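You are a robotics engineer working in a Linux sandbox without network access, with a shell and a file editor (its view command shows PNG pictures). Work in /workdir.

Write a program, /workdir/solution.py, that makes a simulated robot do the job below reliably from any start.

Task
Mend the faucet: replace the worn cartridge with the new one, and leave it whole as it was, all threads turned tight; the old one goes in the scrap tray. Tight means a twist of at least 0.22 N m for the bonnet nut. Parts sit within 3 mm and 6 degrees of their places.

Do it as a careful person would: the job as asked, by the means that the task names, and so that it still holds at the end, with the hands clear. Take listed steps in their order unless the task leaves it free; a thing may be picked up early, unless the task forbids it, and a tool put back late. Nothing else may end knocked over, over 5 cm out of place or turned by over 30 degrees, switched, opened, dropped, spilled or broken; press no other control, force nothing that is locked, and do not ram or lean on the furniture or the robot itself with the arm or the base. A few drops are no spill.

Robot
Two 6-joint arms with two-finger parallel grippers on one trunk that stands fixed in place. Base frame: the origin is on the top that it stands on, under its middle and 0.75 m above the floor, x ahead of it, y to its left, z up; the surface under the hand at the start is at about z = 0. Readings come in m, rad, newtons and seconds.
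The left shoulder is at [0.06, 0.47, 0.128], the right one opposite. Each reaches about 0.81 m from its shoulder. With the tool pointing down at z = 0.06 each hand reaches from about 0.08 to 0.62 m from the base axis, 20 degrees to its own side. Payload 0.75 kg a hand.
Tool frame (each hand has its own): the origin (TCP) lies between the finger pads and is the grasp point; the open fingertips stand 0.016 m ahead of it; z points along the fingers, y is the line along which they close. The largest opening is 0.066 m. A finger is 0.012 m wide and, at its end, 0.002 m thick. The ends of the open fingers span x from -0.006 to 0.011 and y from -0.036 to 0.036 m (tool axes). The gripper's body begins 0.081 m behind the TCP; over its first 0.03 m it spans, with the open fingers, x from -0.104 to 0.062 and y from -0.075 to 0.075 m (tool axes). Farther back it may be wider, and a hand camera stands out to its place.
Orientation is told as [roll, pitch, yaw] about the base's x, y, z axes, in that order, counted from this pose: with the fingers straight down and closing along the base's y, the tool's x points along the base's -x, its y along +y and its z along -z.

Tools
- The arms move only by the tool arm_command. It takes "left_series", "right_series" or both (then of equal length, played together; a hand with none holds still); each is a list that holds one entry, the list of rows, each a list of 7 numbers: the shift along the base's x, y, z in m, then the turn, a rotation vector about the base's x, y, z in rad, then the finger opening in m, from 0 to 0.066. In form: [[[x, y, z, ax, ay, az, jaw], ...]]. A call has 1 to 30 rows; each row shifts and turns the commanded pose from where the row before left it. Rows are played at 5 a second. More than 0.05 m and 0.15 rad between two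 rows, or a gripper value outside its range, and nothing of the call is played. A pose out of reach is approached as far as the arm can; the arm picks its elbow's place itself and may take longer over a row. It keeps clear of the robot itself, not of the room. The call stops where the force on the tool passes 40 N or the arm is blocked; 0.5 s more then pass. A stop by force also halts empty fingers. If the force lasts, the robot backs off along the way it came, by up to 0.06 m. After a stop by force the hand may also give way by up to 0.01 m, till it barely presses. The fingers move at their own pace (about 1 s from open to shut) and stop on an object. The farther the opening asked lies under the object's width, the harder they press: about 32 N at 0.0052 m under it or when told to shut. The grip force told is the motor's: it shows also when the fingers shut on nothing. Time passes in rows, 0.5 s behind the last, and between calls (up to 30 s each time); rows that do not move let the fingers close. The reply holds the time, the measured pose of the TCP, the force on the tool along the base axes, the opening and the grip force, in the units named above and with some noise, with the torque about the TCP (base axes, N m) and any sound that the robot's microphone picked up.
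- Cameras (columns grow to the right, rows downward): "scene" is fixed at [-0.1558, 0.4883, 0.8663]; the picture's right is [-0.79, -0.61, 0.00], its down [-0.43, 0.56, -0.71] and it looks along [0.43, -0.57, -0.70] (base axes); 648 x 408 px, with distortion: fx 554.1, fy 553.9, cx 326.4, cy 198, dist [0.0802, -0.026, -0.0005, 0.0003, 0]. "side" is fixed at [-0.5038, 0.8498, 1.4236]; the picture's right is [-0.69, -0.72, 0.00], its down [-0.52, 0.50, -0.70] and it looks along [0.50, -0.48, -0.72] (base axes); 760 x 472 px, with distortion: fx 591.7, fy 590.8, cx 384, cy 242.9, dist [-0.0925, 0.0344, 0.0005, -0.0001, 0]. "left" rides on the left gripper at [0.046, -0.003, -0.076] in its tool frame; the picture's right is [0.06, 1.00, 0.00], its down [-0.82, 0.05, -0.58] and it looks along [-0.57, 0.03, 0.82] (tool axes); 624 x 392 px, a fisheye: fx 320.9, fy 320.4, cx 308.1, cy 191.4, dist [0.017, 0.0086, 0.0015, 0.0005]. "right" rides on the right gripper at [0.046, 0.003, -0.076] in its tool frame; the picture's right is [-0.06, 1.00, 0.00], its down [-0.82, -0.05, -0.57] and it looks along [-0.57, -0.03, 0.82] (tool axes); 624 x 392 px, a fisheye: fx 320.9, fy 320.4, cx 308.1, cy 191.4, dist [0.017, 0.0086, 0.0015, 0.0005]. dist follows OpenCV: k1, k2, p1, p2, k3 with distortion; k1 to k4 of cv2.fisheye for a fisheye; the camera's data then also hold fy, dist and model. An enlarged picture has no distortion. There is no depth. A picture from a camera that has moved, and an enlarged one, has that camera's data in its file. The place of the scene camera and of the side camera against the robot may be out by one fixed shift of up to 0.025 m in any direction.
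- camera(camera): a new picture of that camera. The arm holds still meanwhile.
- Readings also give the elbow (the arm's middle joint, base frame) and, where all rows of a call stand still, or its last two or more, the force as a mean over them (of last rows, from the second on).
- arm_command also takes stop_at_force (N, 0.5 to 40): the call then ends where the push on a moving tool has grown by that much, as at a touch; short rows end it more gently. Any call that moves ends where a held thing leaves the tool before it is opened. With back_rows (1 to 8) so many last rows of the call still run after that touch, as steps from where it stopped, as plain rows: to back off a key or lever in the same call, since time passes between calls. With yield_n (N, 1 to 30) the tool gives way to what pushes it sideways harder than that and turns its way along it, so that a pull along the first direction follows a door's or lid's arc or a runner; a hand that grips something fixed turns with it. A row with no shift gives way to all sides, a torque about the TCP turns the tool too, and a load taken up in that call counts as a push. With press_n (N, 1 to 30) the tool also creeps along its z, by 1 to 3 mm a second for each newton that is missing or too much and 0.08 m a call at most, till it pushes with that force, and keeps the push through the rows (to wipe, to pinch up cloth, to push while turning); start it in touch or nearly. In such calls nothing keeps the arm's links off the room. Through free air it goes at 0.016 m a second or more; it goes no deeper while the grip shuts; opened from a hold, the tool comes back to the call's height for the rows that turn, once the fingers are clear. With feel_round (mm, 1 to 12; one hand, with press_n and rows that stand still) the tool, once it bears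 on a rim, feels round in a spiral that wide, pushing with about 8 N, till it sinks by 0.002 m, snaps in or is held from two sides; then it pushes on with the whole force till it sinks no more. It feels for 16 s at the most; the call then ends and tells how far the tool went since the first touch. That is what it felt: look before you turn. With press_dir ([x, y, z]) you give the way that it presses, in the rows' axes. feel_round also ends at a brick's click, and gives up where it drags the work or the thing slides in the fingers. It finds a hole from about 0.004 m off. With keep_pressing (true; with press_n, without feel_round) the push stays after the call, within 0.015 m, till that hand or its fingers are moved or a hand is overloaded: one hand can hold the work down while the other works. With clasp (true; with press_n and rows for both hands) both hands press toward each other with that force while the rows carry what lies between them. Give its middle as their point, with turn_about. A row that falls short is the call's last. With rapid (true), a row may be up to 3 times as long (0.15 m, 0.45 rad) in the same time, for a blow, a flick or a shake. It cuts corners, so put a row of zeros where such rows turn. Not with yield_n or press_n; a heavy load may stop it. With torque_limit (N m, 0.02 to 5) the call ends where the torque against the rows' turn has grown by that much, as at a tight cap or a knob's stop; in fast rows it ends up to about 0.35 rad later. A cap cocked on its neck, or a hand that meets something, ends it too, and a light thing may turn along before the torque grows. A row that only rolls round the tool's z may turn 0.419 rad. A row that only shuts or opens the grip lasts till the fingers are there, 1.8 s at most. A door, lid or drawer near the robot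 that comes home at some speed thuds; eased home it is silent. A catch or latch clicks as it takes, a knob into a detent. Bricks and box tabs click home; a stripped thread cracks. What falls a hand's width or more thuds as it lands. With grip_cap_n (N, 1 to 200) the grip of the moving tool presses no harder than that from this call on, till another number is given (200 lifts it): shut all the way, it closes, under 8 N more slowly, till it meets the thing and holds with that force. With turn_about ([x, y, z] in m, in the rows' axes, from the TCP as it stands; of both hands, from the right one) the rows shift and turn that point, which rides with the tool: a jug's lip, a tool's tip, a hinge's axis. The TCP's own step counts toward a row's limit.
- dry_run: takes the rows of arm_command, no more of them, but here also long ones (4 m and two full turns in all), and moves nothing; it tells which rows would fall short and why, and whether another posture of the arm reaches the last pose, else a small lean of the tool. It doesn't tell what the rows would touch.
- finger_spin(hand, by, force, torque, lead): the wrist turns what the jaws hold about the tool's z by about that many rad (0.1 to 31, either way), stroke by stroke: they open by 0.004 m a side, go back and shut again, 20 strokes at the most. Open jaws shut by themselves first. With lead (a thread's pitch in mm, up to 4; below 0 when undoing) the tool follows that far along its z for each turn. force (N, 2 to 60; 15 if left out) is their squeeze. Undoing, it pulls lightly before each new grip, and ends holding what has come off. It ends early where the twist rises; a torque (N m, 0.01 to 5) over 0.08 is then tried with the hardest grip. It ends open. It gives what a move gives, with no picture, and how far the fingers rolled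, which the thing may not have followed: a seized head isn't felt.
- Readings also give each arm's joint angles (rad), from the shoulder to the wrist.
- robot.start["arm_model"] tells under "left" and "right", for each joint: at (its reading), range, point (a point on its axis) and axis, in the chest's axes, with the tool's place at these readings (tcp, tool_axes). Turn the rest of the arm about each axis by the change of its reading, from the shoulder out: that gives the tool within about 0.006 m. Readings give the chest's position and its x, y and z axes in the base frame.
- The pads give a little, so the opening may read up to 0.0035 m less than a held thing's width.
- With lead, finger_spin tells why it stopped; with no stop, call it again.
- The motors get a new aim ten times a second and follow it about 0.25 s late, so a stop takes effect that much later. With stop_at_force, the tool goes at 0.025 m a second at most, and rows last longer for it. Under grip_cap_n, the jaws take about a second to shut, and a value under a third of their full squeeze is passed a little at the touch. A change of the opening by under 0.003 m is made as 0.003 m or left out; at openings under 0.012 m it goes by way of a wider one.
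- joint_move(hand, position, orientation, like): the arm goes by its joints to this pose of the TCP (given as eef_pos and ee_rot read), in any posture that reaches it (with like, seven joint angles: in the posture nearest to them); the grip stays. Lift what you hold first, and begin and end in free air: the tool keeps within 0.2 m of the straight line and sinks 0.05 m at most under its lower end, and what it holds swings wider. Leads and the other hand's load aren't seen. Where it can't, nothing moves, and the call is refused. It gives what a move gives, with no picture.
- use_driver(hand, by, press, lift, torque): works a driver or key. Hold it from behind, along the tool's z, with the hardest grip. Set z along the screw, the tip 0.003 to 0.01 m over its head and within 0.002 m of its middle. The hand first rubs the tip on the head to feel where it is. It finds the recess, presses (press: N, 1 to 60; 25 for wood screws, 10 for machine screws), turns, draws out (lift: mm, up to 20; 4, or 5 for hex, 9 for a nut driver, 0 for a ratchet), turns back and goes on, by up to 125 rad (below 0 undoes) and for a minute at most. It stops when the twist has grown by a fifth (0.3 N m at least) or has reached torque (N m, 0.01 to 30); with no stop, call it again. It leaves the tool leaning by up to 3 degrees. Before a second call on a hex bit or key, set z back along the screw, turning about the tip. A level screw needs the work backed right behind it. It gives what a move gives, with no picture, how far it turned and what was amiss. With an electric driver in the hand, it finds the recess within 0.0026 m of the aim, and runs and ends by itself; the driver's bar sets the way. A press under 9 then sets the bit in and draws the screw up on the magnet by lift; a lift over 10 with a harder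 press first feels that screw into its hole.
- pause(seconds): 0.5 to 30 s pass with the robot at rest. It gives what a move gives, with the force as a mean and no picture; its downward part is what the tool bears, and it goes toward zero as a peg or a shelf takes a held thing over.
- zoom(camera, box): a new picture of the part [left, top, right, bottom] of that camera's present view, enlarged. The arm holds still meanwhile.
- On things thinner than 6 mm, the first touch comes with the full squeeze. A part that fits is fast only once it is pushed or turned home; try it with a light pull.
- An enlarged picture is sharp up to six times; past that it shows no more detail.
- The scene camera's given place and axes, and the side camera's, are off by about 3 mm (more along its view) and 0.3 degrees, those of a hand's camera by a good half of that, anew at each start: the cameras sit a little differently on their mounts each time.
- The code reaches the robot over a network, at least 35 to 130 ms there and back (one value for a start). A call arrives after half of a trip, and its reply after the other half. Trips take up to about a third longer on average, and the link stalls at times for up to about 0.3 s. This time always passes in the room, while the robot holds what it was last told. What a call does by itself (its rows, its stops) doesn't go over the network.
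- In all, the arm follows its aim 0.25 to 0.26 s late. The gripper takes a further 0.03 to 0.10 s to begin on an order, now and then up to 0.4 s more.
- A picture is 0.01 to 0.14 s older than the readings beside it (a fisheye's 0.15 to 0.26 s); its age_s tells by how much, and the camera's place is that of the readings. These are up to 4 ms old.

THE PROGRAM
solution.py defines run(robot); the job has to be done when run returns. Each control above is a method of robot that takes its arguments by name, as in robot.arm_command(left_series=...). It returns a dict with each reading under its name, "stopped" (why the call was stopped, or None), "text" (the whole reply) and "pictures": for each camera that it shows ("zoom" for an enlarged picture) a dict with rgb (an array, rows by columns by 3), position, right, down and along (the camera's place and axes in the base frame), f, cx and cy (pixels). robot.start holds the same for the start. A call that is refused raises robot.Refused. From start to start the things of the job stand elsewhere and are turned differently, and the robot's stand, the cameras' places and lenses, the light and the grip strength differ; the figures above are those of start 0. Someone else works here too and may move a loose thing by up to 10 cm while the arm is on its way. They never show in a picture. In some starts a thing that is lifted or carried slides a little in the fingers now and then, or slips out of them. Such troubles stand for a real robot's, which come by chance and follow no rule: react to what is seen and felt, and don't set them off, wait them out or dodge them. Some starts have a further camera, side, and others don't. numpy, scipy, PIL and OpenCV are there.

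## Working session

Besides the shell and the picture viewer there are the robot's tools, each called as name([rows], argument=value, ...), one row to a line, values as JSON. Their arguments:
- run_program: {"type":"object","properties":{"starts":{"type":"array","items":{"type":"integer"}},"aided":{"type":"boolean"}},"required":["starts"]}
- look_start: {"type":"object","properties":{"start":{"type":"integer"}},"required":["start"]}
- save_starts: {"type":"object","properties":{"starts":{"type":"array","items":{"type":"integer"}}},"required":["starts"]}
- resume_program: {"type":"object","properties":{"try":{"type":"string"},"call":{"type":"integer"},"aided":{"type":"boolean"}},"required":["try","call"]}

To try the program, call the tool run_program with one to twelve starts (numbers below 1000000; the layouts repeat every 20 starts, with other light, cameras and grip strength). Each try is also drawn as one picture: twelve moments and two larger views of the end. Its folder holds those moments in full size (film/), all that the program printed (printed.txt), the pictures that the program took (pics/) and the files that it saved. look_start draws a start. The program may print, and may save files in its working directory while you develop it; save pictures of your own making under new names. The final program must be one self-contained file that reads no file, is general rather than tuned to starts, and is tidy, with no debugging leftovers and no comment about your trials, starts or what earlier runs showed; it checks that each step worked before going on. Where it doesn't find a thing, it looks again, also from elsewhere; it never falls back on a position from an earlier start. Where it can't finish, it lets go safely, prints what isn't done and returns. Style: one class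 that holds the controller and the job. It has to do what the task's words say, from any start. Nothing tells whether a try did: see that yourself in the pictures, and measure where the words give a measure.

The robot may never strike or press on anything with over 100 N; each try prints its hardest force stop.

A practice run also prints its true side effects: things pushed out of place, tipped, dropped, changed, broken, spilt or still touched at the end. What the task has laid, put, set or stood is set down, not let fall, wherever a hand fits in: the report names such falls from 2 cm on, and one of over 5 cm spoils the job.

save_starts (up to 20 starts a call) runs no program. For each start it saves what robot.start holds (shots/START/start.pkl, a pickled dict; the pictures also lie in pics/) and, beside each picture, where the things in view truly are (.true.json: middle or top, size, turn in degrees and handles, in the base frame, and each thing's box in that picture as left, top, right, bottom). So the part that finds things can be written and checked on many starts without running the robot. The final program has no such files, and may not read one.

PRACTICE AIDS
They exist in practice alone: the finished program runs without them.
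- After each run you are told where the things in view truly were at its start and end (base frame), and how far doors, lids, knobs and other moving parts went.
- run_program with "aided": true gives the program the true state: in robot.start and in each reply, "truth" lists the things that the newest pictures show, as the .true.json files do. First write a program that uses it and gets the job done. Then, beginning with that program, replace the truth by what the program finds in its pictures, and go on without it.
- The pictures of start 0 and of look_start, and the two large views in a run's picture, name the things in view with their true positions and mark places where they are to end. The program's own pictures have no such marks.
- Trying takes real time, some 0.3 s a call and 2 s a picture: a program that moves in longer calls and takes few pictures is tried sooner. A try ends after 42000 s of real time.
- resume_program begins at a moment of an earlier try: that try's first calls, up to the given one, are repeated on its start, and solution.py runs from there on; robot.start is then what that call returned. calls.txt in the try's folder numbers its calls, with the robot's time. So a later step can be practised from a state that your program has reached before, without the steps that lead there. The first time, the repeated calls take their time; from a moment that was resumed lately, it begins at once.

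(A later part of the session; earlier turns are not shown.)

```bash
cd /workdir && sed -n 420,830p sol.py
```

```text
            gx, gy = (cv2.Sobel(smooth, -1, *way, scale=0.125) for way in ((1, 0), (0, 1)))
            size = np.sqrt((gx * gx + gy * gy).sum(2)) + 1e-6
            gain = (size / cv2.dilate(size, np.ones((3, 3)))) ** 2 / (size * (size + 0.04))
            view["edges"] = {0: np.dstack([(gx * gx - gy * gy).sum(2) * gain, 2 * (gx * gy).sum(2) * gain])}
        if blur not in view["edges"]:
            view["edges"][blur] = cv2.GaussianBlur(view["edges"][0], (0, 0), blur) * np.hypot(1, blur)
        return view["edges"][blur]

    @staticmethod
    def sample(image, pixels):
        if not pixels.size:
            return np.zeros(pixels.shape[:2] + image.shape[2:])
        pixels = pixels.astype(np.float32)
        return cv2.remap(image, pixels[..., 0], pixels[..., 1], cv2.INTER_LINEAR)

    @staticmethod
    def outline(shape, eye):
        """Points and directions of the edges that an eye, given in the shape's own axes, can see."""
        points, ways = [np.zeros((0, 3))], [np.zeros((0, 3))]

        def line(start, end):
            start, end = np.array(start, float), np.array(end, float)
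            count = int(np.linalg.norm(end - start) / 0.004) + 2
            points.append(start + np.outer((np.arange(count) + 0.5) / count, end - start))
            ways.append(np.tile(unit(end - start), (count, 1)))

        for radius, z, *middle in shape.get("rings", []) + shape.get("under", []) * bool(eye[2] < 0.4 * np.hypot(*eye[:2])):
            angle = np.linspace(0, 2 * np.pi, int(16 + radius * 1600), endpoint=False)
            points.append(np.c_[np.c_[np.cos(angle), np.sin(angle)] * radius + (middle or 0), angle * 0 + z])
            ways.append(np.c_[-np.sin(angle), np.cos(angle), angle * 0])
        bearing, distance = np.arctan2(eye[1], eye[0]), np.hypot(*eye[:2])
        for radius, low, high in shape.get("solids", []):
            for sign in (1, -1) if distance > 1.15 * radius else ():
                angle = bearing + sign * np.arccos(radius / distance)
                line(*([radius * np.cos(angle), radius * np.sin(angle), z] for z in (low, high)))
        for start, end, *outward in shape.get("lines", []):
            if not outward or (eye - start) @ outward[0] > 0.01:
                line(start, end)
        points, ways = np.concatenate(points), np.concatenate(ways)
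        seen, ray = np.ones(len(points), bool), eye - points
        for radius, low, high in shape.get("solids", []) + shape.get("screens", []):
            enter, leave = np.sort(([[low + 3e-4], [high - 3e-4]] - points[:, 2]) / ray[:, 2], 0).clip(0)
            nearest = -(points[:, :2] * ray[:, :2]).sum(1) / ((ray[:, :2] ** 2).sum(1) + 1e-12)
            closest = points[:, :2] + ray[:, :2] * np.clip(nearest, enter, leave)[:, None]
            seen &= (leave <= enter) | (np.linalg.norm(closest, axis=1) > radius - 3e-4)
        return points[seen], ways[seen]

    def sight(self, shape, view, place, axes, eye=None):
        """Edge points of a shape at this pose, as offsets from its place, with their normals in the picture."""
        eye, eye_axes = eye or self.camera_pose(view)
        points, ways = self.outline(shape, axes.T @ (eye - place))
        points, ways = points @ axes.T, ways @ axes.T
        pixels = self.pixels(view, (place + points - eye) @ eye_axes)
        along = unit(self.pixels(view, (place + points + 1e-4 * ways - eye) @ eye_axes) - pixels)
        inside = self.sample(view["clear"], pixels[None])[0] > 0.99
        return points[inside], pixels[inside], along[inside, ::-1] * [1, -1]

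    def strength(self, view, pixels, normals, blur):
        edges = self.sample(self.edge_map(view, blur), pixels)
        return edges[..., 0] * (normals[:, 0] ** 2 - normals[:, 1] ** 2) + edges[..., 1] * 2 * normals.prod(1)

    def scan(self, shape, views, place, axes, shifts, blur):
        """Mean edge strength of the shape at each of these shifts from a pose."""
        total, count = np.zeros(len(shifts)), 30
        for view in views:
            eye, eye_axes = self.camera_pose(view)
            points, _, normals = self.sight(shape, view, place, axes, (eye, eye_axes))
            if len(points):
                pixels = self.pixels(view, ((place + points - eye) @ eye_axes) + (shifts @ eye_axes)[:, None])
                total += self.strength(view, pixels, normals, blur).sum(1)
                count += len(points)
        return total / count

    def refine(self, shape, views, place, axes, free, frame=np.eye(3)):
        """Pulls the shape's edges onto those in the pictures; free gives the play of the three shifts and turns."""
        offsets, gone = np.arange(-5, 5.1, 0.5), np.zeros(6)
        prior = np.diag((np.array(free) + 1e-7) ** -2)
        eyes = [self.camera_pose(view) for view in views]
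        for width in (3, 2, 1.5, 1.2, 1, 1):
            matrix, vector = prior.copy(), -prior @ gone
            for view, eye in zip(views, eyes):
                points, pixels, normals = self.sight(shape, view, place, axes, eye)
                if not len(points):
                    continue
                profile = self.strength(view, pixels + offsets[:, None, None] * normals, normals, 0).clip(0) ** 3
                profile *= np.exp(-0.5 * (offsets / width) ** 2)[:, None]
                weight = profile.sum(0) / (profile.sum(0) + 0.4) / width ** 2
                miss = offsets @ profile / (profile.sum(0) + 1e-9)
                steps = np.concatenate([frame.T[:, None] + 0 * points, np.cross(frame.T[:, None], points)])
                moved = self.pixels(view, (place + points + 1e-5 * steps - eye[0]) @ eye[1])
                slope = ((moved - pixels) * normals).sum(2) / 1e-5
                matrix += 0.2 * slope * weight @ slope.T
                vector += 0.3 * slope @ (weight * miss)
            step = np.linalg.solve(matrix, vector)
            place, axes, gone = place + frame @ step[:3], rot(frame @ step[3:]) @ axes, gone + step
        return place, axes, self.scan(shape, views, place, axes, np.zeros((1, 3)), 0.7)[0]

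    def colour(self, view, name):
        """Where the picture has this colour, judged against the colour of the table."""
        tone = np.log(cv2.blur(view["rgb"], (3, 3)) + 8.0) - np.log(self.table_tone[view["hand"]] + 8.0)
        red, yellow, light = tone[..., 0] - tone[..., 1], tone[..., 1] - tone[..., 2], tone[..., 1]
        table = (abs(red) < 0.06) & (abs(yellow) < 0.09) & (light > -0.55) & (light < 0.3)
        grey = (red + yellow < -0.04) & (red + yellow > -0.5) & (light < -0.4) & (light > -1.3)
        return {"table": table, "grey": grey, "other": ~table & ~grey,
                "wood": (red > 0.08) & (red < 0.55) & (yellow > 0.08) & (yellow < 0.7),
                "red": (red > 0.5) & (yellow < 0.3), "blue": red + yellow < -0.55,
                "brass": (yellow > 0.45) & (red < 0.55)}[name].astype(np.float32)

    def news(self, old, new):
        """A view that keeps only the edges where it differs from an earlier one from the same station."""
        eye, axes = self.camera_pose(new)
        rays = self.rays(new, np.dstack(np.indices(new["clear"].shape)[::-1])) @ axes.T
        pixels = self.project(old, eye + rays * ((eye[2] - 0.02) / np.maximum(-rays[..., 2:], 0.2)))
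        before, after = (np.log(cv2.blur(rgb, (3, 3)).astype(np.float32) + 25) for rgb in (self.sample(old["rgb"], pixels), new["rgb"]))
        after, near = after - np.median(after - before), np.ones((5, 5))
        changed = np.maximum(after - cv2.dilate(before, near), cv2.erode(before, near) - after).max(2) > 0.2
        changed = changed * (self.sample(old["clear"], pixels) > 0.99).astype(np.float32)
        return dict(new, changed=changed, edges={0: self.edge_map(new, 0) * cv2.dilate(changed, np.ones((9, 9)))[..., None]})

    def plan_view(self, views, marks, height):
        """Per table cell, the share of pictures that have a mark there at this height."""
        votes, shown = np.zeros((2, *TABLE.shape[:2]), np.float32)
        for view, mark in zip(views, marks):
            pixels = self.project(view, TABLE + height * UP)
            steep = unit(self.camera_pose(view)[0] - TABLE)[..., 2]
            weight = (self.sample(view["clear"], pixels) > 0.99) * (steep > 0.45) * steep ** 2
            votes += weight * self.sample(mark, pixels)
            shown += weight
        return votes / (shown + 0.1)

    def share(self, views, colour, height):
        return self.plan_view(views, [self.colour(view, colour) for view in views], height)

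    @staticmethod
    def patches(share, radius):
        """The places of the patches of about this radius, the clearest first."""
        rank = cv2.GaussianBlur(share, (0, 0), 0.6 * radius / CELL) - 0.8 * cv2.GaussianBlur(share, (0, 0), 1.2 * radius / CELL)
        peaks = (rank == cv2.dilate(rank, np.ones((11, 11)))) & (rank > 0.04)
        return TABLE[peaks][np.argsort(-rank[peaks])]

    def match(self, shape, views, place, yaws, reach):
        """The best fit of an upright shape within reach of a place: place, yaw and edge strength."""
        near = np.median([np.linalg.norm(self.camera_pose(view)[0] - place) for view in views])
        shifts = lattice(reach, max(near / 110, reach / 9))
        scores = np.array([self.scan(shape, views, place, rot(yaw * UP), shifts, 2) for yaw in yaws])
        fits = []
        for best in np.argsort(-scores.ravel())[:3]:
            turn, shift = np.unravel_index(best, scores.shape)
            free = [0.004, 0.004, shape.get("sink", 0.001), 0, 0, 0.1 * ("turns" in shape)]
            fits.append(self.refine(shape, views, place + shifts[shift], rot(yaws[turn] * UP), free))
        place, axes, score = max(fits, key=lambda fit: fit[2])
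        return place, heading(axes), score

    def best_views(self, shape, views, place):
        return sorted(views, key=lambda view: -len(self.sight(shape, view, place, np.eye(3))[0])
                      / np.linalg.norm(self.camera_pose(view)[0] - place))[:4]

    def search(self, shape, views, near=None):
        """The best fit of an upright shape among the patches of its colour on the table."""
        ahead, height, radius = shape["patch"]
        patches = self.patches(self.share(views, shape["colour"], height), radius)
        if near is not None:
            patches = patches[np.linalg.norm(patches - near, axis=1) < 0.17]
        fits = [(None, 0.0, 0.0)]
        for patch in patches[:12]:
            best = self.best_views(shape, views, patch)
            shifts, tries = lattice(0.024, 0.004), []
            for yaw in np.arange(shape.get("turns", 1)) * np.radians(5):
                origin = patch - ahead * rot(yaw * UP)[:, 0]
                scores = self.scan(shape, best, origin, rot(yaw * UP), shifts, 3)
                tries.append((scores.max(), yaw, origin + shifts[scores.argmax()]))
            for _, yaw, origin in sorted(tries, key=lambda entry: -entry[0])[:4]:
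                fits.append(self.match(shape, best, origin, [yaw], 0.006))
        return max(fits, key=lambda fit: fit[2])

    def settle(self, part, views, poses, shifts, keep, play=0.15):
        """Shifts each pose to where the part fits best, and refines the best few: place, axes and edge strength."""
        tries = []
        for place, axes in poses:
            scores = self.scan(part, views, place, axes, shifts, 2)
            tries.append((scores.max(), place + shifts[scores.argmax()], axes))
        free = [0.004] * 3 + [play] * 3
        fits = [self.refine(part, views, *pose, free) for _, *pose in sorted(tries, key=lambda entry: -entry[0])[:keep]]
        return sorted(fits, key=lambda fit: -fit[2])

    def polish(self, part, views, fits):
        """Tries leans about the best fits, for a part that rests against something."""
        leans, waist = [rot(0.25 * turn) for turn in lattice(1, 1, 3)], part["waist"] * UP
        for count in (3, 2, 1):
            poses = [(place + (axes - lean @ axes) @ waist, lean @ axes) for place, axes, _ in fits[:count] for lean in leans]
            fits = self.settle(part, views, poses, lattice(0.006, 0.003, 3), 8)
        return fits[0]

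    def locate(self, name, views, spots):
        """For each spot, the best fit of a part that rests there in any attitude."""
        part, fits = PARTS[name], []
        turns = [rot(yaw * UP) @ rot([roll, 0, 0]) for yaw in np.arange(0, 6.2, 0.16 if "turns" in part else 0.35)
                 for roll in np.arange(8 if "turns" in part else 5) * np.pi / 4]
        for spot in spots:
            best = self.best_views(part, views, spot)
            poses = [(spot - turn[:, 2] * [1, 1, 0] * part["waist"] - (hull(part) @ turn[2]).min() * UP, turn) for turn in turns]
            fits.append(self.polish(part, best, self.settle(part, best, poses, lattice(0.036, 0.004), 12)))
            note("spot", spot, fits[-1][0], np.degrees(np.arccos(fits[-1][1][2, 2])).round(), round(fits[-1][2], 2))
        return fits

    def study(self, views):
        """Learns the arms' errors, the fingers' place in the pictures and the table's colour."""
        agreeing = self.calibrate(views)
        for hand in SIDE:
            own = [view for view in views if view["hand"] == hand]
            light = np.array([cv2.blur(view["rgb"].max(2), (3, 3)) for view in own])
            clear = np.sort(light, 0)[-2] > 0.6 * np.median(light[:, :100])
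            self.clear[hand] = cv2.erode(clear.astype(np.float32), np.ones((7, 7)))
            self.table_tone[hand] = np.median([view["rgb"][:110] for view in own], (0, 1, 2))
            for view in own:
                view["clear"] = self.clear[hand]
        return agreeing

    def survey(self):
        views = []
        for hand in SIDE:
            self.stand_aside(hand)
        for hand, side in SIDE.items():
            for x, y, z, turn, lean in STATIONS:
                self.move(hand, [x, side * y, z], facing(-side * np.radians(turn), np.radians(lean)), rest=2)
                views.append(self.look(hand))
            self.stand_aside(hand)
        return views

    def seat(self, name):
        return PARTS[name]["seat"] + self.slack[name]

    def shape(self, name):
        if name == "faucet":
            return stacked((BODY, 0), *[(PARTS[part], self.seat(part)) for part in self.fitted])
        return TRAY if name == "scrap tray" else PARTS[name]

    def gauge(self, views):
        """Takes the heights of both hands from the faucet, which stands on the table."""
        faucet = self.shape("faucet")
        place, yaw, score = self.search(dict(faucet, sink=0.01), views)
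        if score < FAINT_FIT:
            raise RuntimeError("the faucet is not to be seen")
        for hand in SIDE:
            own = [view for view in views if view["hand"] == hand]
            self.height_error[hand] += self.refine(faucet, own, place, rot(yaw * UP), [0.002] * 3 + [0, 0, 0.01])[0][2]
        self.places["faucet"] = place * [1, 1, 0], yaw

    def take_stock(self, views):
        """Finds the things that stand on the table and the free room between them."""
        self.views = views
        for name in [name for name, known in self.places.items() if known]:
            shape, (place, yaw), score = self.shape(name), self.places[name], 0.0
            if place is not None:
                found, yaw, score = self.match(shape, self.best_views(shape, views, place), place, [yaw], 0.008)
            if score < GOOD_FIT:
                found, yaw, score = self.search(shape, views, place)
            note("stock", name, found, round(yaw, 2), round(score, 2))
            if score > (GOOD_FIT if name in PARTS else FAINT_FIT):
                self.places[name] = found * [1, 1, 0], yaw
            elif name in PARTS:
                self.places[name] = None
            else:
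                raise RuntimeError(f"the {name} is not to be seen")

        def clearance(cells):
            return cv2.distanceTransform(np.pad(cells, 1).astype(np.uint8), cv2.DIST_L2, 5)[1:-1, 1:-1] * CELL

        table, grey = (self.share(views, name, 0.002) > share for name, share in (("table", 0.62), ("grey", 0.4)))
        low = table | grey
        for name, (place, _) in filter(lambda item: item[1], self.places.items()):
            low |= self.distance(place) < {"faucet": 0.145, "scrap tray": 0.09, "lever": 0.08}.get(name, 0.035)
            if name in PARTS and grey[self.distance(place) < 0.045].mean() > 0.4:
                grey |= self.distance(place) < 0.03
                place[2] = TRAY_FLOOR
        low = cv2.morphologyEx(low.astype(np.uint8), cv2.MORPH_CLOSE, np.ones((5, 5)))
        self.room = {"table": clearance(table), "tray": clearance(grey) - 0.005, "tall": self.room.get("tall", clearance(low))}

    @staticmethod
    def distance(place):
        return np.linalg.norm((TABLE - place)[..., :2], axis=2)

    def parking_spot(self, hand, name):
        """A free place to stand a part, and the yaw of the hand there."""
        flat = np.maximum(self.room["table"], self.room["tray"])
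        for other, (place, yaw) in filter(lambda item: item[1], self.places.items()):
            if other in PARTS and other != name:
                flat = np.minimum(flat, self.distance(place) - 0.032)
            if other == "lever" != name:
                flat = np.minimum(flat, self.distance(place - 0.055 * rot(yaw * UP)[:, 0]) - 0.02)
        faucet, arm = self.distance(self.places["faucet"][0]), self.distance(self.shoulder(hand))
        margin = np.min([flat - 0.05, self.room["tall"] - 0.09, faucet - 0.145, self.distance(np.zeros(3)) - 0.15,
                         arm - 0.21, self.reach(hand, TRANSIT) - arm], 0)
        if name == "lever":
            margin = np.minimum(margin, np.roll(flat, round(0.06 / CELL), 0) - 0.02)
        cell = np.unravel_index((np.minimum(margin, 0.012) - 0.05 * faucet).argmax(), margin.shape)
        note("park", name, round(margin[cell] * 1000))
        return TABLE[cell] + TRAY_FLOOR * UP * (self.room["tray"][cell] > 0)

    def check_hold(self, view):
        """Measures how the part lies in the fingers, and hides both from what else is sought in the picture."""
        hand = view["hand"]
        name, offset, inner = self.held[hand]
        part, (here, axes) = PARTS[name], self.pose(hand)
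        bare = dict(view, clear=np.ones_like(view["clear"]))
        shifts = np.concatenate([lattice(0.01, 0.002)[:, [0, 2, 1]] + [0, y, 0] for y in (-0.001, 0, 0.001)]) @ axes.T
        tries = []
        for tilt in np.radians([0, -9, 9, -18, 18]):
            turn = axes @ rot([0, tilt, 0])
            scores = self.scan(part, [bare], here + turn @ offset, turn @ inner, shifts, 3) - 4 * np.linalg.norm(shifts, axis=1)
            tries.append((scores.max(), here + turn @ offset + shifts[scores.argmax()], turn @ inner))
        free = [0.003, 0.001, 0.003, 0.02, 0.08, 0.05 * ("turns" in part)]
        fits = [self.refine(part, [bare], *start, free, axes) for _, *start in sorted(tries, key=lambda entry: -entry[0])[:3]]
        place, turn, score = max(fits, key=lambda fit: fit[2] - 6 * np.linalg.norm(fit[0] - here - axes @ offset))
        note("hold", name, ((axes.T @ (place - here) - offset) * 1000).round(1), np.degrees(rotvec(axes.T @ turn @ inner.T)).round(1), round(score, 2))
        if score > GOOD_FIT:
            self.held[hand] = name, offset, inner = name, axes.T @ (place - here), axes.T @ turn
        pixels = self.project(view, here + (offset + hull(part, 0.003) @ inner.T) @ axes.T)
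        view["clear"] = cv2.fillConvexPoly(view["clear"].copy(), cv2.convexHull(pixels.astype(np.int32)), 0)
        view["clear"][int(self.project(view, here + 0.014 * axes[:, 2])[1]):] = 0

    def hand_axes(self, hand, name, lean=0.0):
        """The hand's axes over a thing: across the lever's handle, else straight from the shoulder."""
        place, yaw = self.places[name]
        bearing = self.bearing(hand, place)[0]
        if not lean and (name == "lever" or name == "faucet" and "lever" in self.fitted):
            return facing(yaw if np.cos(yaw - bearing) > -0.85 else yaw + np.pi)
        return facing(bearing, lean)

    def measure(self, name, view, reach):
        """Updates the place of a thing from one picture; False if it is not there."""
        shape, (place, yaw) = self.shape(name), self.places[name]
        found, yaw, score = self.match(shape, [view], place, yaw + np.radians([-4, 0, 4] if "turns" in shape else [0]), reach)
        note(name, (found * 1000).round(1), round(np.degrees(yaw), 1), round(score, 2))
        if score > GOOD_FIT:
            self.places[name] = np.r_[found[:2], place[2]], yaw
        return score > GOOD_FIT

    def find(self, hand, name, axes):
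        """Looks at a thing from close by, past what the hand holds, and measures where it stands."""
        place = self.places[name][0]
        target = place + {"faucet": 0.1, "scrap tray": 0.02}.get(name, PARTS.get(name, {}).get("grip")) * UP
        height = target[2] + 0.065 if name in PARTS else TRANSIT
        over = target + axes[:, 2] * (height - target[2]) / axes[2, 2]
        if hand in self.held:
            over = min((over + way * axes[:, 1] for way in (-0.06, 0.06)), key=lambda spot: self.bearing(hand, spot)[1])
        self.travel(hand, over, axes)
        view = self.look(hand)
        if not self.measure(name, view, 0.012):
            self.stale = True
            raise RuntimeError(f"the {name} is not where it stood")
        return view

    # ---- handling ----

    def close_on(self, hand, name, place, yaw, axes):
        """Lowers the open fingers round an upright part and grips it."""
        part = PARTS[name]
        goal = place + part["grip"] * UP - 0.012 * np.hypot(*axes[:2, 2]) * axes[:, 2]
        for _ in range(3):
            if self.pose(hand)[0][2] < goal[2] + 0.004:
                self.steer(hand, goal + 0.008 * UP, axes, 0.008)
                self.steer(hand, goal + 0.008 * UP, axes, 0.004)
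            reached = self.descend(hand, goal, axes)
            miss = axes.T @ (self.pose(hand)[0] - goal)
            note("miss", (miss * 1000).round(1), reached)
            if reached and abs(miss[0]) < 0.0018:
                break
        width = self.grip(hand, 0.0) if reached else 0.0
        if abs(width - part["width"]) > 0.002:
            raise RuntimeError(f"the fingers did not close on the {name}")
        here, turn = self.pose(hand)
        return name, turn.T @ (place - here) * [1, 0, 1] + [0, 1, 0] * (turn.T @ (place - goal)), turn.T @ rot(yaw * UP)

    def take(self, hand, name, lean=0.0):
        """Finds a part, on the faucet or standing loose, and grips it."""
        thing = "faucet" if name in self.fitted else name
        self.find(hand, thing, self.hand_axes(hand, thing, lean))
        place, yaw = self.places[thing]
        place, axes = place + self.seat(name) * UP * (thing == "faucet"), self.hand_axes(hand, thing, lean)
        self.move(hand, place + (PARTS[name]["grip"] + 0.035) * UP - 0.012 * np.sin(lean) * axes[:, 2], axes)
        return self.close_on(hand, name, place, yaw, axes)

    def hand_for(self, hand, place, yaw):
        """The tool pose that stands the held part upright at a place; a round part takes the yaw that suits the arm."""
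        name, offset, inner = self.held[hand]
        if "turns" not in PARTS[name]:
            yaw = self.bearing(hand, place)[0] - heading(inner.T)
        axes = rot(yaw * UP) @ inner.T
        return place - axes @ offset, axes

    def relieve(self, hand):
        """Takes the push off what the hand bears on."""
        for _ in range(10):
            if self.force(hand) < 5:
                break
            self.play(hand, np.clip(self.force(hand) / 5000, 0.0015, 0.004) * UP)

    def let_go(self, hand):
        self.relieve(hand)
        here, axes = self.pose(hand)
        self.held.pop(hand, None)
        self.grip(hand, OPEN)
        for _ in range(4):
            self.steer(hand, here + 0.05 * UP, axes, 0.011)

    def set_down(self, hand, place):
        name = self.held[hand][0]
        yaw = next(yaw for yaw in (0.0, 0.6, -0.6, np.pi) if abs(self.wrist(hand, *self.hand_for(hand, place, yaw))) < 2.6)
        goal, axes = self.hand_for(hand, place, yaw)
        self.travel(hand, goal + 0.04 * UP, axes)
```

```bash
cd /workdir && sed -n 830,1256p sol.py
```

```text
        self.travel(hand, goal + 0.04 * UP, axes)
        self.look(hand)
        goal, axes = self.hand_for(hand, place, yaw)
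        self.descend(hand, goal - 0.006 * UP, axes)
        here, axes = self.pose(hand)
        rest = here + axes @ self.held[hand][1]
        note("set", (rest * 1000).round(1))
        self.places[name] = np.r_[rest[:2], place[2]], heading(axes @ self.held[hand][2])
        self.let_go(hand)
        self.find(hand, name, axes)

    def pull_off(self, hand, twist=0.0):
        """Draws the held part straight up, twisting it to and fro if it has seals; False if it stays fast."""
        name = self.held[hand][0]
        start = self.pose(hand)[0]
        for step in range(24):
            turn = twist * (-1) ** step * (0.5 if step == 0 else 1)
            self.play(hand, 0.004 * UP, turn * UP, int(abs(turn) / 0.14) + 1)
            rise = self.pose(hand)[0][2] - start[2]
            if rise > (0.03 if twist else 0.012):
                break
        if self.force(hand) < -13:
            self.play(hand, -(rise + 0.012) * UP, rows=8)
            del self.held[hand]
            return False
        self.fitted.remove(name)
        axes = self.pose(hand)[1]
        while rise < PARTS[name]["clear"]:
            rise += 0.012
            self.steer(hand, start + rise * UP, axes, 0.012)
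        return True

    def put_on(self, hand):
        """Lowers the held part onto the faucet, feels for its seat and pushes it home."""
        name = self.held[hand][0]
        part = PARTS[name]
        self.slack[name], self.snapped = THREAD * (name == "nut"), False
        self.find(hand, "faucet", self.hand_for(hand, *self.places["faucet"])[1])
        place, yaw = self.places["faucet"]
        goal, axes = self.hand_for(hand, place + self.seat(name) * UP, yaw)
        self.move(hand, np.r_[goal[:2], TRANSIT - 0.005], axes)
        self.descend(hand, goal, axes)
        for _ in range(3):
            note("left", ((self.pose(hand)[0] - goal) * 1000).round(1))
            if self.pose(hand)[0][2] - goal[2] < part["guided"]:
                break
            self.play(hand, rest=2, press_n=8, feel_round=4, press_dir=[0.0, 0.0, -1.0])
            goal[:2] = self.pose(hand)[0][:2]
            self.descend(hand, goal, axes)
        else:
            raise RuntimeError(f"the {name} did not find its seat")
        for step in range(30):
            left, force = self.pose(hand)[0][2] - goal[2], self.force(hand)
            if force > part["push"] or left < -0.004:
                break
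            self.play(hand, -0.002 * UP, 0.25 * (-1) ** step * UP * (force > 19 and left > 0.003), 2)
        note("home", ((self.pose(hand)[0] - goal) * 1000).round(1))
        self.fitted.append(name)
        del self.places[name], self.held[hand]

    def press_lever(self, hand):
        """Presses on the lever's cap with shut fingers until it snaps onto the stem."""
        place, yaw = self.places["faucet"]
        axes, cap = self.hand_axes(hand, "faucet"), place + (self.seat("lever") + 0.0275 + 0.016) * UP
        self.jaw[hand] = 0.0
        self.move(hand, cap + 0.025 * UP, axes, rest=4)
        self.descend(hand, cap - 0.008 * UP, axes)
        for _ in range(25):
            if self.snapped or self.force(hand) > 34:
                break
            self.steer(hand, cap - 0.02 * UP, axes, 0.002)
        note("pressed", ((self.pose(hand)[0] - cap) * 1000).round(1), self.force(hand), self.snapped)
        self.relieve(hand)
        self.steer(hand, cap + 0.03 * UP, axes, 0.015)
        self.grip(hand, OPEN)

    def regrip_nut(self, hand, wrist):
        """Opens, winds the wrist to this angle and takes a new, centred hold on the nut."""
        self.relieve(hand)
        self.grip(hand, OPEN)
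        self.roll(hand, wrist - self.wrist(hand), 0.006)
        self.measure("faucet", self.look(hand), 0.005)
        place, yaw = self.places["faucet"]
        return self.close_on(hand, "nut", place + self.seat("nut") * UP, yaw, facing(heading(self.pose(hand)[1])))

    def turn_nut(self, hand, angle, **options):
        """Turns the gripped nut and follows its thread."""
        before = self.wrist(hand)
        stopped = self.roll(hand, angle, min(angle, 0) * PITCH / (2 * np.pi), **options)
        self.slack["nut"] = np.clip(self.slack["nut"] + (self.wrist(hand) - before) * PITCH / (2 * np.pi), 0, THREAD)
        return stopped

    def unscrew(self, hand):
        """Turns the nut off its thread, a stroke more than it should need, and lifts it."""
        needed = 5 * (self.slack["nut"] < THREAD - PITCH)
        for stroke in range(9):
            if stroke >= needed:
                self.held[hand] = self.regrip_nut(hand, 0.0)
                if self.pull_off(hand):
                    return
            self.regrip_nut(hand, -2.4)
            self.turn_nut(hand, 4.8)
        raise RuntimeError("the nut does not come off")

    def tighten(self, hand):
        """Runs the nut down its thread, slowly near the end, and draws it tight in small steps."""
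        drag = 0.08
        for _ in range(9):
            self.regrip_nut(hand, 2.4)
            self.play(hand, -0.002 * UP)
            while self.wrist(hand) > -1.6:
                room, loose = self.wrist(hand) + 2.1, self.slack["nut"] * 2 * np.pi / PITCH - 0.6
                angle, pace = (min(room, loose), 0.16) if loose > 0.5 else (min(room, 1.15), 0.04)
                if not self.turn_nut(hand, -angle, pace=pace, torque_limit=0.15):
                    drag = np.clip(self.now[hand + "_wrist_torque"][2], 0.05, 0.15)
                    continue
                for step in range(24):
                    self.roll(hand, -0.025, rest=2)
                    twist = self.now[hand + "_wrist_torque"][2] - drag
                    if twist > 0.35 or step == 23 and twist > 0.27:
                        note("tight", twist, drag, self.slack)
                        self.slack["nut"] = 0.0
                        return
                    if step > 11 and twist < 0.1:
                        break
        raise RuntimeError("the nut does not get tight")

    # ---- parts that went astray ----

    def lose(self, name, how):
        self.places[name], self.stale = None, True
        self.fitted = [part for part in self.fitted if part != name]
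        raise RuntimeError(f"the {name} {how}")

    def seek(self, name):
        """The pose of a lost part: on the faucet, or where the table looks different than at the start."""
        views = self.views if name == "new cartridge" else [self.news(*pair) for pair in zip(self.first_views, self.views)]
        marks = [self.colour(view, "blue") for view in views]
        if name != "new cartridge":
            marks = [view["changed"] * (1 - blue) for view, blue in zip(views, marks)]
        others = [known[0] for other, known in self.places.items() if known and other in PARTS]
        spots = [spot for spot in self.patches(self.plan_view(views, marks, 0.02), 0.025)
                 if all(np.linalg.norm(spot - other) > 0.04 for other in others)][:3]
        faucet, yaw = self.places["faucet"]
        board = {"boxes": BODY["boxes"][:1]}
        spots += [spot + 0.0235 * UP for spot in spots if gap(board, (spot - faucet)[None] @ rot(yaw * UP)) < 0.02]
        seats = [faucet + (PARTS[name]["seat"] + rise) * UP for rise in (0.002, 0.012, 0.026)]
        place, turn, score = max(self.locate(name, views, spots) + self.locate(name, self.views, seats), key=lambda fit: fit[2])
        if score < GOOD_FIT:
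            self.lose(name, "is not to be seen")
        return place, turn

    def crowding(self, name, tcps, axes):
        """For each pose of the hand, a penalty for coming close to anything but this part."""
        points = tcps[:, None] + gripper(PARTS[name])[1] @ axes.transpose(0, 2, 1)
        clear = np.minimum(gap(MAST, points), points[..., 2].min(1) + 0.005)
        for other, (place, yaw) in filter(lambda item: item[1] and item[0] != name, self.places.items()):
            clear = np.minimum(clear, gap(self.shape(other), (points - place) @ rot(yaw * UP)))
        cells = ((points - TABLE[0, 0]) / CELL).astype(np.float32)
        return penalty(clear) + 10 * (self.sample(self.room["tall"], cells[..., 1::-1]) == 0).mean(1)

    @staticmethod
    def routes(name, owner):
        """Per hand and grip: the cost of getting the part upright into the owner's hand, and the next grip."""
        shape, points = gripper(PARTS[name])
        placed = (points - WAIST_AHEAD * UP) @ GRIPS.transpose(0, 2, 1)
        handle = penalty(gap({"boxes": PARTS[name].get("boxes", [])}, placed + PARTS[name]["waist"] * UP) + 0.002)
        rows = [penalty(gap(shape, placed @ grip + WAIST_AHEAD * UP)).reshape(12, 24) for grip in GRIPS[::24]]
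        passing = 3 + np.array([np.roll(row, yaw, 1).ravel() for row in rows for yaw in range(24)])
        done = np.select([GRIPS[:, 2, 2] < -0.99, GRIPS[:, 2, 2] < -0.8], [0, 2], np.inf)
        cost = {owner: done + handle, OTHER[owner]: np.full(len(GRIPS), np.inf)}
        for hand in (OTHER[owner], owner) * 2:
            cost[hand] = handle + np.minimum((passing + cost[OTHER[hand]]).min(1), done if hand == owner else np.inf)
        return cost, {hand: (passing + cost[OTHER[hand]]).argmin(1) for hand in SIDE}

    @staticmethod
    def grip_pose(name, place, turn, grip):
        axes = turn @ grip
        return place + PARTS[name]["waist"] * turn[:, 2] - WAIST_AHEAD * axes[..., 2], axes

    def first_grip(self, name, place, turn, cost):
        """The hand and grip that lift a lying part best, and the place above it to start from."""
        tcps, axes = self.grip_pose(name, place, turn, GRIPS)
        lean = np.arccos(-axes[:, 2, 2].clip(-1, 1))
        own = self.crowding(name, tcps, axes) + (lean / 0.5) ** 2
        for total, hand, index in sorted((own[i] + cost[hand][i], hand, i) for hand in SIDE for i in np.flatnonzero(lean < 0.9)):
            above = tcps[index] - 0.06 * axes[index, :, 2]
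            above[2] = max(above[2], TRANSIT)
            forearm = np.linspace(tcps[index] - 0.2 * axes[index, :, 2], self.shoulder(hand), 30)
            if gap(MAST, forearm) > 0.035 and all(self.posture(hand, at, axes[index]) is not None for at in (tcps[index], above)):
                note("grip", hand, divmod(int(index), 24), round(total, 1), round(own[index], 1), round(np.degrees(lean[index])))
                return hand, GRIPS[index], above
        self.lose(name, "lies out of reach")

    def look_along(self, hand, name, place, turn, grip):
        """Looks at a part from the line on which the fingers will close in, and fits it anew."""
        goal, axes = self.grip_pose(name, place, turn, grip)
        self.move(hand, goal - 0.06 * axes[:, 2], axes, rest=2)
        view = self.look(hand)
        fit = self.settle(PARTS[name], [view], [(place + rise * axes[:, 2], turn) for rise in (-0.005, 0, 0.005)],
                          lattice(0.012, 0.002) @ axes.T, 3, 0.04)[0]
        note("along", (axes.T @ (fit[0] - place) * 1000).round(1), np.degrees(rotvec(axes.T @ fit[1] @ turn.T @ axes)).round(1), round(fit[2], 2), fit[0])
        return view, fit

    def seize(self, hand, name, place, turn, grip):
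        """Moves in along the fingers and grips a part at its waist."""
        goal, axes = self.grip_pose(name, place, turn, grip)
        self.descend(hand, goal, axes, -axes[:, 2])
        miss = axes.T @ (self.pose(hand)[0] - goal)
        width = self.grip(hand, 0.0) if np.linalg.norm(miss) < 0.006 else 0.0
        note("seize", (miss * 1000).round(1), width)
        if abs(width + 0.001 - 2 * PARTS[name]["solids"][0][0]) > 0.003:
            self.grip(hand, OPEN)
            self.move(hand, goal - 0.06 * axes[:, 2], axes, speed=0.01)
            return False
        here, axes = self.pose(hand)
        self.held[hand] = name, axes.T @ (place - here) * [1, 0, 1] + [0, 1, 0] * (axes.T @ (place - goal)), axes.T @ turn
        return True

    def pick_up(self, name, place, turn, cost):
        """Lifts a part however it lies, once a close look agrees with the pose that the grip was chosen for."""
        views = self.best_views(PARTS[name], self.views, place)[:3]
        for _ in range(3):
            hand, grip, above = self.first_grip(name, place, turn, cost)
            self.stand_aside(OTHER[hand])
            self.travel(hand, above, turn @ grip)
            view, (near, near_turn, score) = self.look_along(hand, name, place, turn, grip)
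            if score > GOOD_FIT and self.seize(hand, name, near, near_turn, grip):
                here, axes = self.pose(hand)
                self.move(hand, here + 0.02 * UP, axes, speed=0.005)
                self.move(hand, above, axes, speed=0.015)
                return self.look(hand)
            self.move(hand, above, turn @ grip)
            views.append(view)
            rest = (place + hull(PARTS[name]) @ turn.T)[:, 2].min()
            place, turn, _ = self.locate(name, views, [np.r_[place[:2], rest]])[0]
        self.lose(name, "could not be gripped")

    def meeting(self, giver, grip):
        """The giver's pose at which both hands reach the held part most easily."""
        name, offset, inner = self.held[giver]
        waist, second = offset + PARTS[name]["waist"] * inner[:, 2], inner @ grip
        level = Rotation.align_vectors([[0, -SIDE[giver], 0]], [unit(UP - second[:, 2])])[0].as_matrix()
        options = []
        for spin in np.arange(0, 6.2, 0.26):
            axes = rot([0, spin, 0]) @ level
            postures = [self.posture(giver, MEETING - axes @ waist, axes)]
            postures += [self.posture(OTHER[giver], MEETING - back * axes @ second[:, 2], axes @ second) for back in (0.01, 0.12)]
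            if all(angles is not None for angles in postures):
                strain = sum(angles[3] ** 2 + angles[5] ** 2 for angles in postures[:2])
                options.append((axes[2, 2] + (axes @ second)[2, 2] + 0.05 * strain, MEETING - axes @ waist, axes))
        if not options:
            raise RuntimeError(f"the hands cannot meet on the {name}")
        return min(options, key=lambda option: option[0])[1:]

    def hand_over(self, giver, grip):
        """Passes the held part to the other hand, which takes it with this grip."""
        taker, (name, offset, inner) = OTHER[giver], self.held[giver]
        self.stand_aside(taker)
        self.swing(giver, np.array([0.26, 0.16 * SIDE[giver], 0.28]), facing(0))
        self.swing(giver, *self.meeting(giver, grip))
        here, axes = self.pose(giver)
        place, turn = here + axes @ offset, axes @ inner
        goal, second = self.grip_pose(name, place, turn, grip)
        self.swing(taker, goal - 0.1 * second[:, 2], second)
        near, near_turn, score = self.look_along(taker, name, place, turn, grip)[1]
        taken = self.seize(taker, name, *((near, near_turn) if score > FAINT_FIT else (place, turn)), grip)
        if taken:
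            del self.held[giver]
            self.grip(giver, OPEN)
        free = giver if taken else taker
        here, axes = self.pose(free)
        self.move(free, here - 0.09 * axes[:, 2], axes, speed=0.01)
        self.swing(free, np.array([0.26, 0.3 * SIDE[free], 0.28]), facing(0))
        self.swing(OTHER[free], np.array([0.26, -0.16 * SIDE[free], 0.28]), facing(0))
        self.look(OTHER[free])

    def recover(self, name):
        """Finds a lost part, rights it by passing it between the hands, and puts it away."""
        owner = self.owner(name)
        cost, following = self.routes(name, owner)
        if not self.held:
            place, turn = self.seek(name)
            if name == "worn cartridge" and self.in_tray(place + PARTS[name]["waist"] * turn[:, 2]):
                self.places[name] = place, 0.0
                return
            above_seat = place - self.places["faucet"][0] - PARTS[name]["seat"] * UP
            if np.hypot(*above_seat[:2]) < 0.005 and turn[2, 2] > 0.985 and above_seat[2] > -0.006:
                self.fitted.append(name)
                self.slack[name] = max(above_seat[2], 0.0)
                del self.places[name]
                return self.remove(name)
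            self.pick_up(name, place, turn, cost)
        for _ in range(5):
            (hand, (_, _, inner)), = self.held.items()
            if hand == owner and inner[2, 2] < -0.75:
                return self.put_away(hand)
            self.hand_over(hand, GRIPS[following[hand][np.einsum("nij,ji->n", GRIPS, inner).argmax()]])
        raise RuntimeError(f"the {name} could not be righted")

    # ---- the job ----

    def owner(self, name):
        """The hand that works a part: each cartridge by the side of its tray, the rest by the side of the faucet."""
        return {"worn cartridge": "right", "new cartridge": "left"}.get(name, "left" if self.places["faucet"][0][1] > 0 else "right")

    def prepare(self, name):
        """The hand for a part and the lean that it needs; the other hand stands aside."""
        hand = self.owner(name)
        if self.pose(OTHER[hand])[0][1] * SIDE[hand] > -0.45:
            self.stand_aside(OTHER[hand])
        return hand, self.least_lean(hand, self.places["faucet"][0]) if "cartridge" in name else 0.0

    def in_tray(self, point):
        place, yaw = self.places["scrap tray"]
        return (abs((point - place) @ rot(yaw * UP)) < [0.042, 0.052, 0.04]).all()

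    def put_away(self, hand):
        name = self.held[hand][0]
        if name == "worn cartridge":
            self.find(hand, "scrap tray", self.hand_for(hand, *self.places["scrap tray"])[1])
            self.set_down(hand, self.places["scrap tray"][0] + TRAY_FLOOR * UP)
        else:
            self.set_down(hand, self.parking_spot(hand, name))

    def remove(self, name):
        """Takes a part off the faucet and puts it away."""
        hand, lean = self.prepare(name)
        if name in self.fitted:
            hold = self.take(hand, name, lean)
            if name == "nut":
                self.unscrew(hand)
            else:
                self.held[hand] = hold
                if not self.pull_off(hand, 0.5 * ("cartridge" in name)):
                    raise RuntimeError(f"the {name} does not come off")
        if not self.places.get(name, True):
            self.recover(name)
        elif hand in self.held:
            self.put_away(hand)

    def handy(self, hand, name, lean):
        """Whether the hand has the room and the reach for its usual grip on a standing part."""
        tcp, axes = self.places[name][0] + PARTS[name]["grip"] * UP, self.hand_axes(hand, name, lean)
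        return (self.crowding(name, tcp[None], axes[None])[0] < penalty(0.0)
                and self.posture(hand, np.r_[tcp[:2], TRANSIT - 0.02], axes) is not None)

    def inspect(self, hand, name, lean=0.0):
        """How far a fitted part stands above its seat, and how far it is turned."""
        view = self.find(hand, "faucet", self.hand_axes(hand, "faucet", lean))
        place, yaw = self.places["faucet"]
        seat = place + self.seat(name) * UP
        found, axes, score = self.refine(PARTS[name], [view], seat, rot(yaw * UP), [0.001, 0.001, 0.004, 0, 0, 0.1 * (name == "lever")])
        note("seated", name, ((found - seat) * 1000).round(1), round(np.degrees(wrap(heading(axes) - yaw)), 1), round(score, 2))
        return found[2] - seat[2], wrap(heading(axes) - yaw)

    def fit(self, name):
        """Puts a part on the faucet and checks that it sits."""
        hand, lean = self.prepare(name)
        if name not in self.fitted:
            if not self.places[name]:
                self.recover(name)
                hand, lean = self.prepare(name)
            elif hand not in self.held and not self.handy(hand, name, lean):
                self.lose(name, "stands where the hand cannot take it")
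            if hand not in self.held:
                self.held[hand] = self.take(hand, name, lean)
                here, axes = self.pose(hand)
                self.move(hand, here + 0.03 * UP, axes, speed=0.01)
            self.put_on(hand)
        elif name == "nut":
            self.take(hand, name)
        if name == "nut":
            self.tighten(hand)
        if self.jaw[hand] < OPEN:
            self.let_go(hand)
        self.inspect(hand, name, lean)
        if name == "lever" and not self.snapped:
            self.press_lever(hand)
            self.inspect(hand, name)

    def back_off(self):
        """Frees both hands from what they touch and raises them."""
        for hand in SIDE:
            if hand not in self.held and self.jaw[hand] < OPEN:
                self.let_go(hand)
            here, axes = self.pose(hand)
            for _ in range(12):
                if self.pose(hand)[0][2] > TRANSIT - 0.015:
                    break
                self.steer(hand, np.r_[here[:2], TRANSIT], axes, 0.02)
        for hand in sorted(SIDE, key=lambda hand: hand in self.held):
            here, axes = self.pose(hand)
            if here[2] > MEETING[2] - 0.03 and axes[2, 2] > -0.85:
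                self.move(hand, here - 0.08 * axes[:, 2], axes, speed=0.01)
                self.swing(hand, np.array([0.26, 0.3 * SIDE[hand], 0.28]), facing(0))

    def attempt(self, step, name):
        for count in range(7):
            try:
                if count:
                    self.back_off()
                if self.stale:
                    self.take_stock(self.survey())
                    self.stale = False
                return step(name)
            except (RuntimeError, self.robot.Refused) as trouble:
                print(f"Trying again: {trouble}.")
                note("TROUBLE", trouble)
        raise RuntimeError("gave up")

    def work(self):
        self.first_views = views = self.survey()
        note("agree", self.study(views))
        self.gauge(views)
        self.take_stock(views)
        note(self.height_error)
        for name in ("lever", "dome", "nut", "worn cartridge"):
            self.attempt(self.remove, name)
        for name in ("new cartridge", "nut", "dome", "lever"):
            self.attempt(self.fit, name)
        for hand in SIDE:
            self.stand_aside(hand)


def run(robot):
    Mender(robot).work()
```

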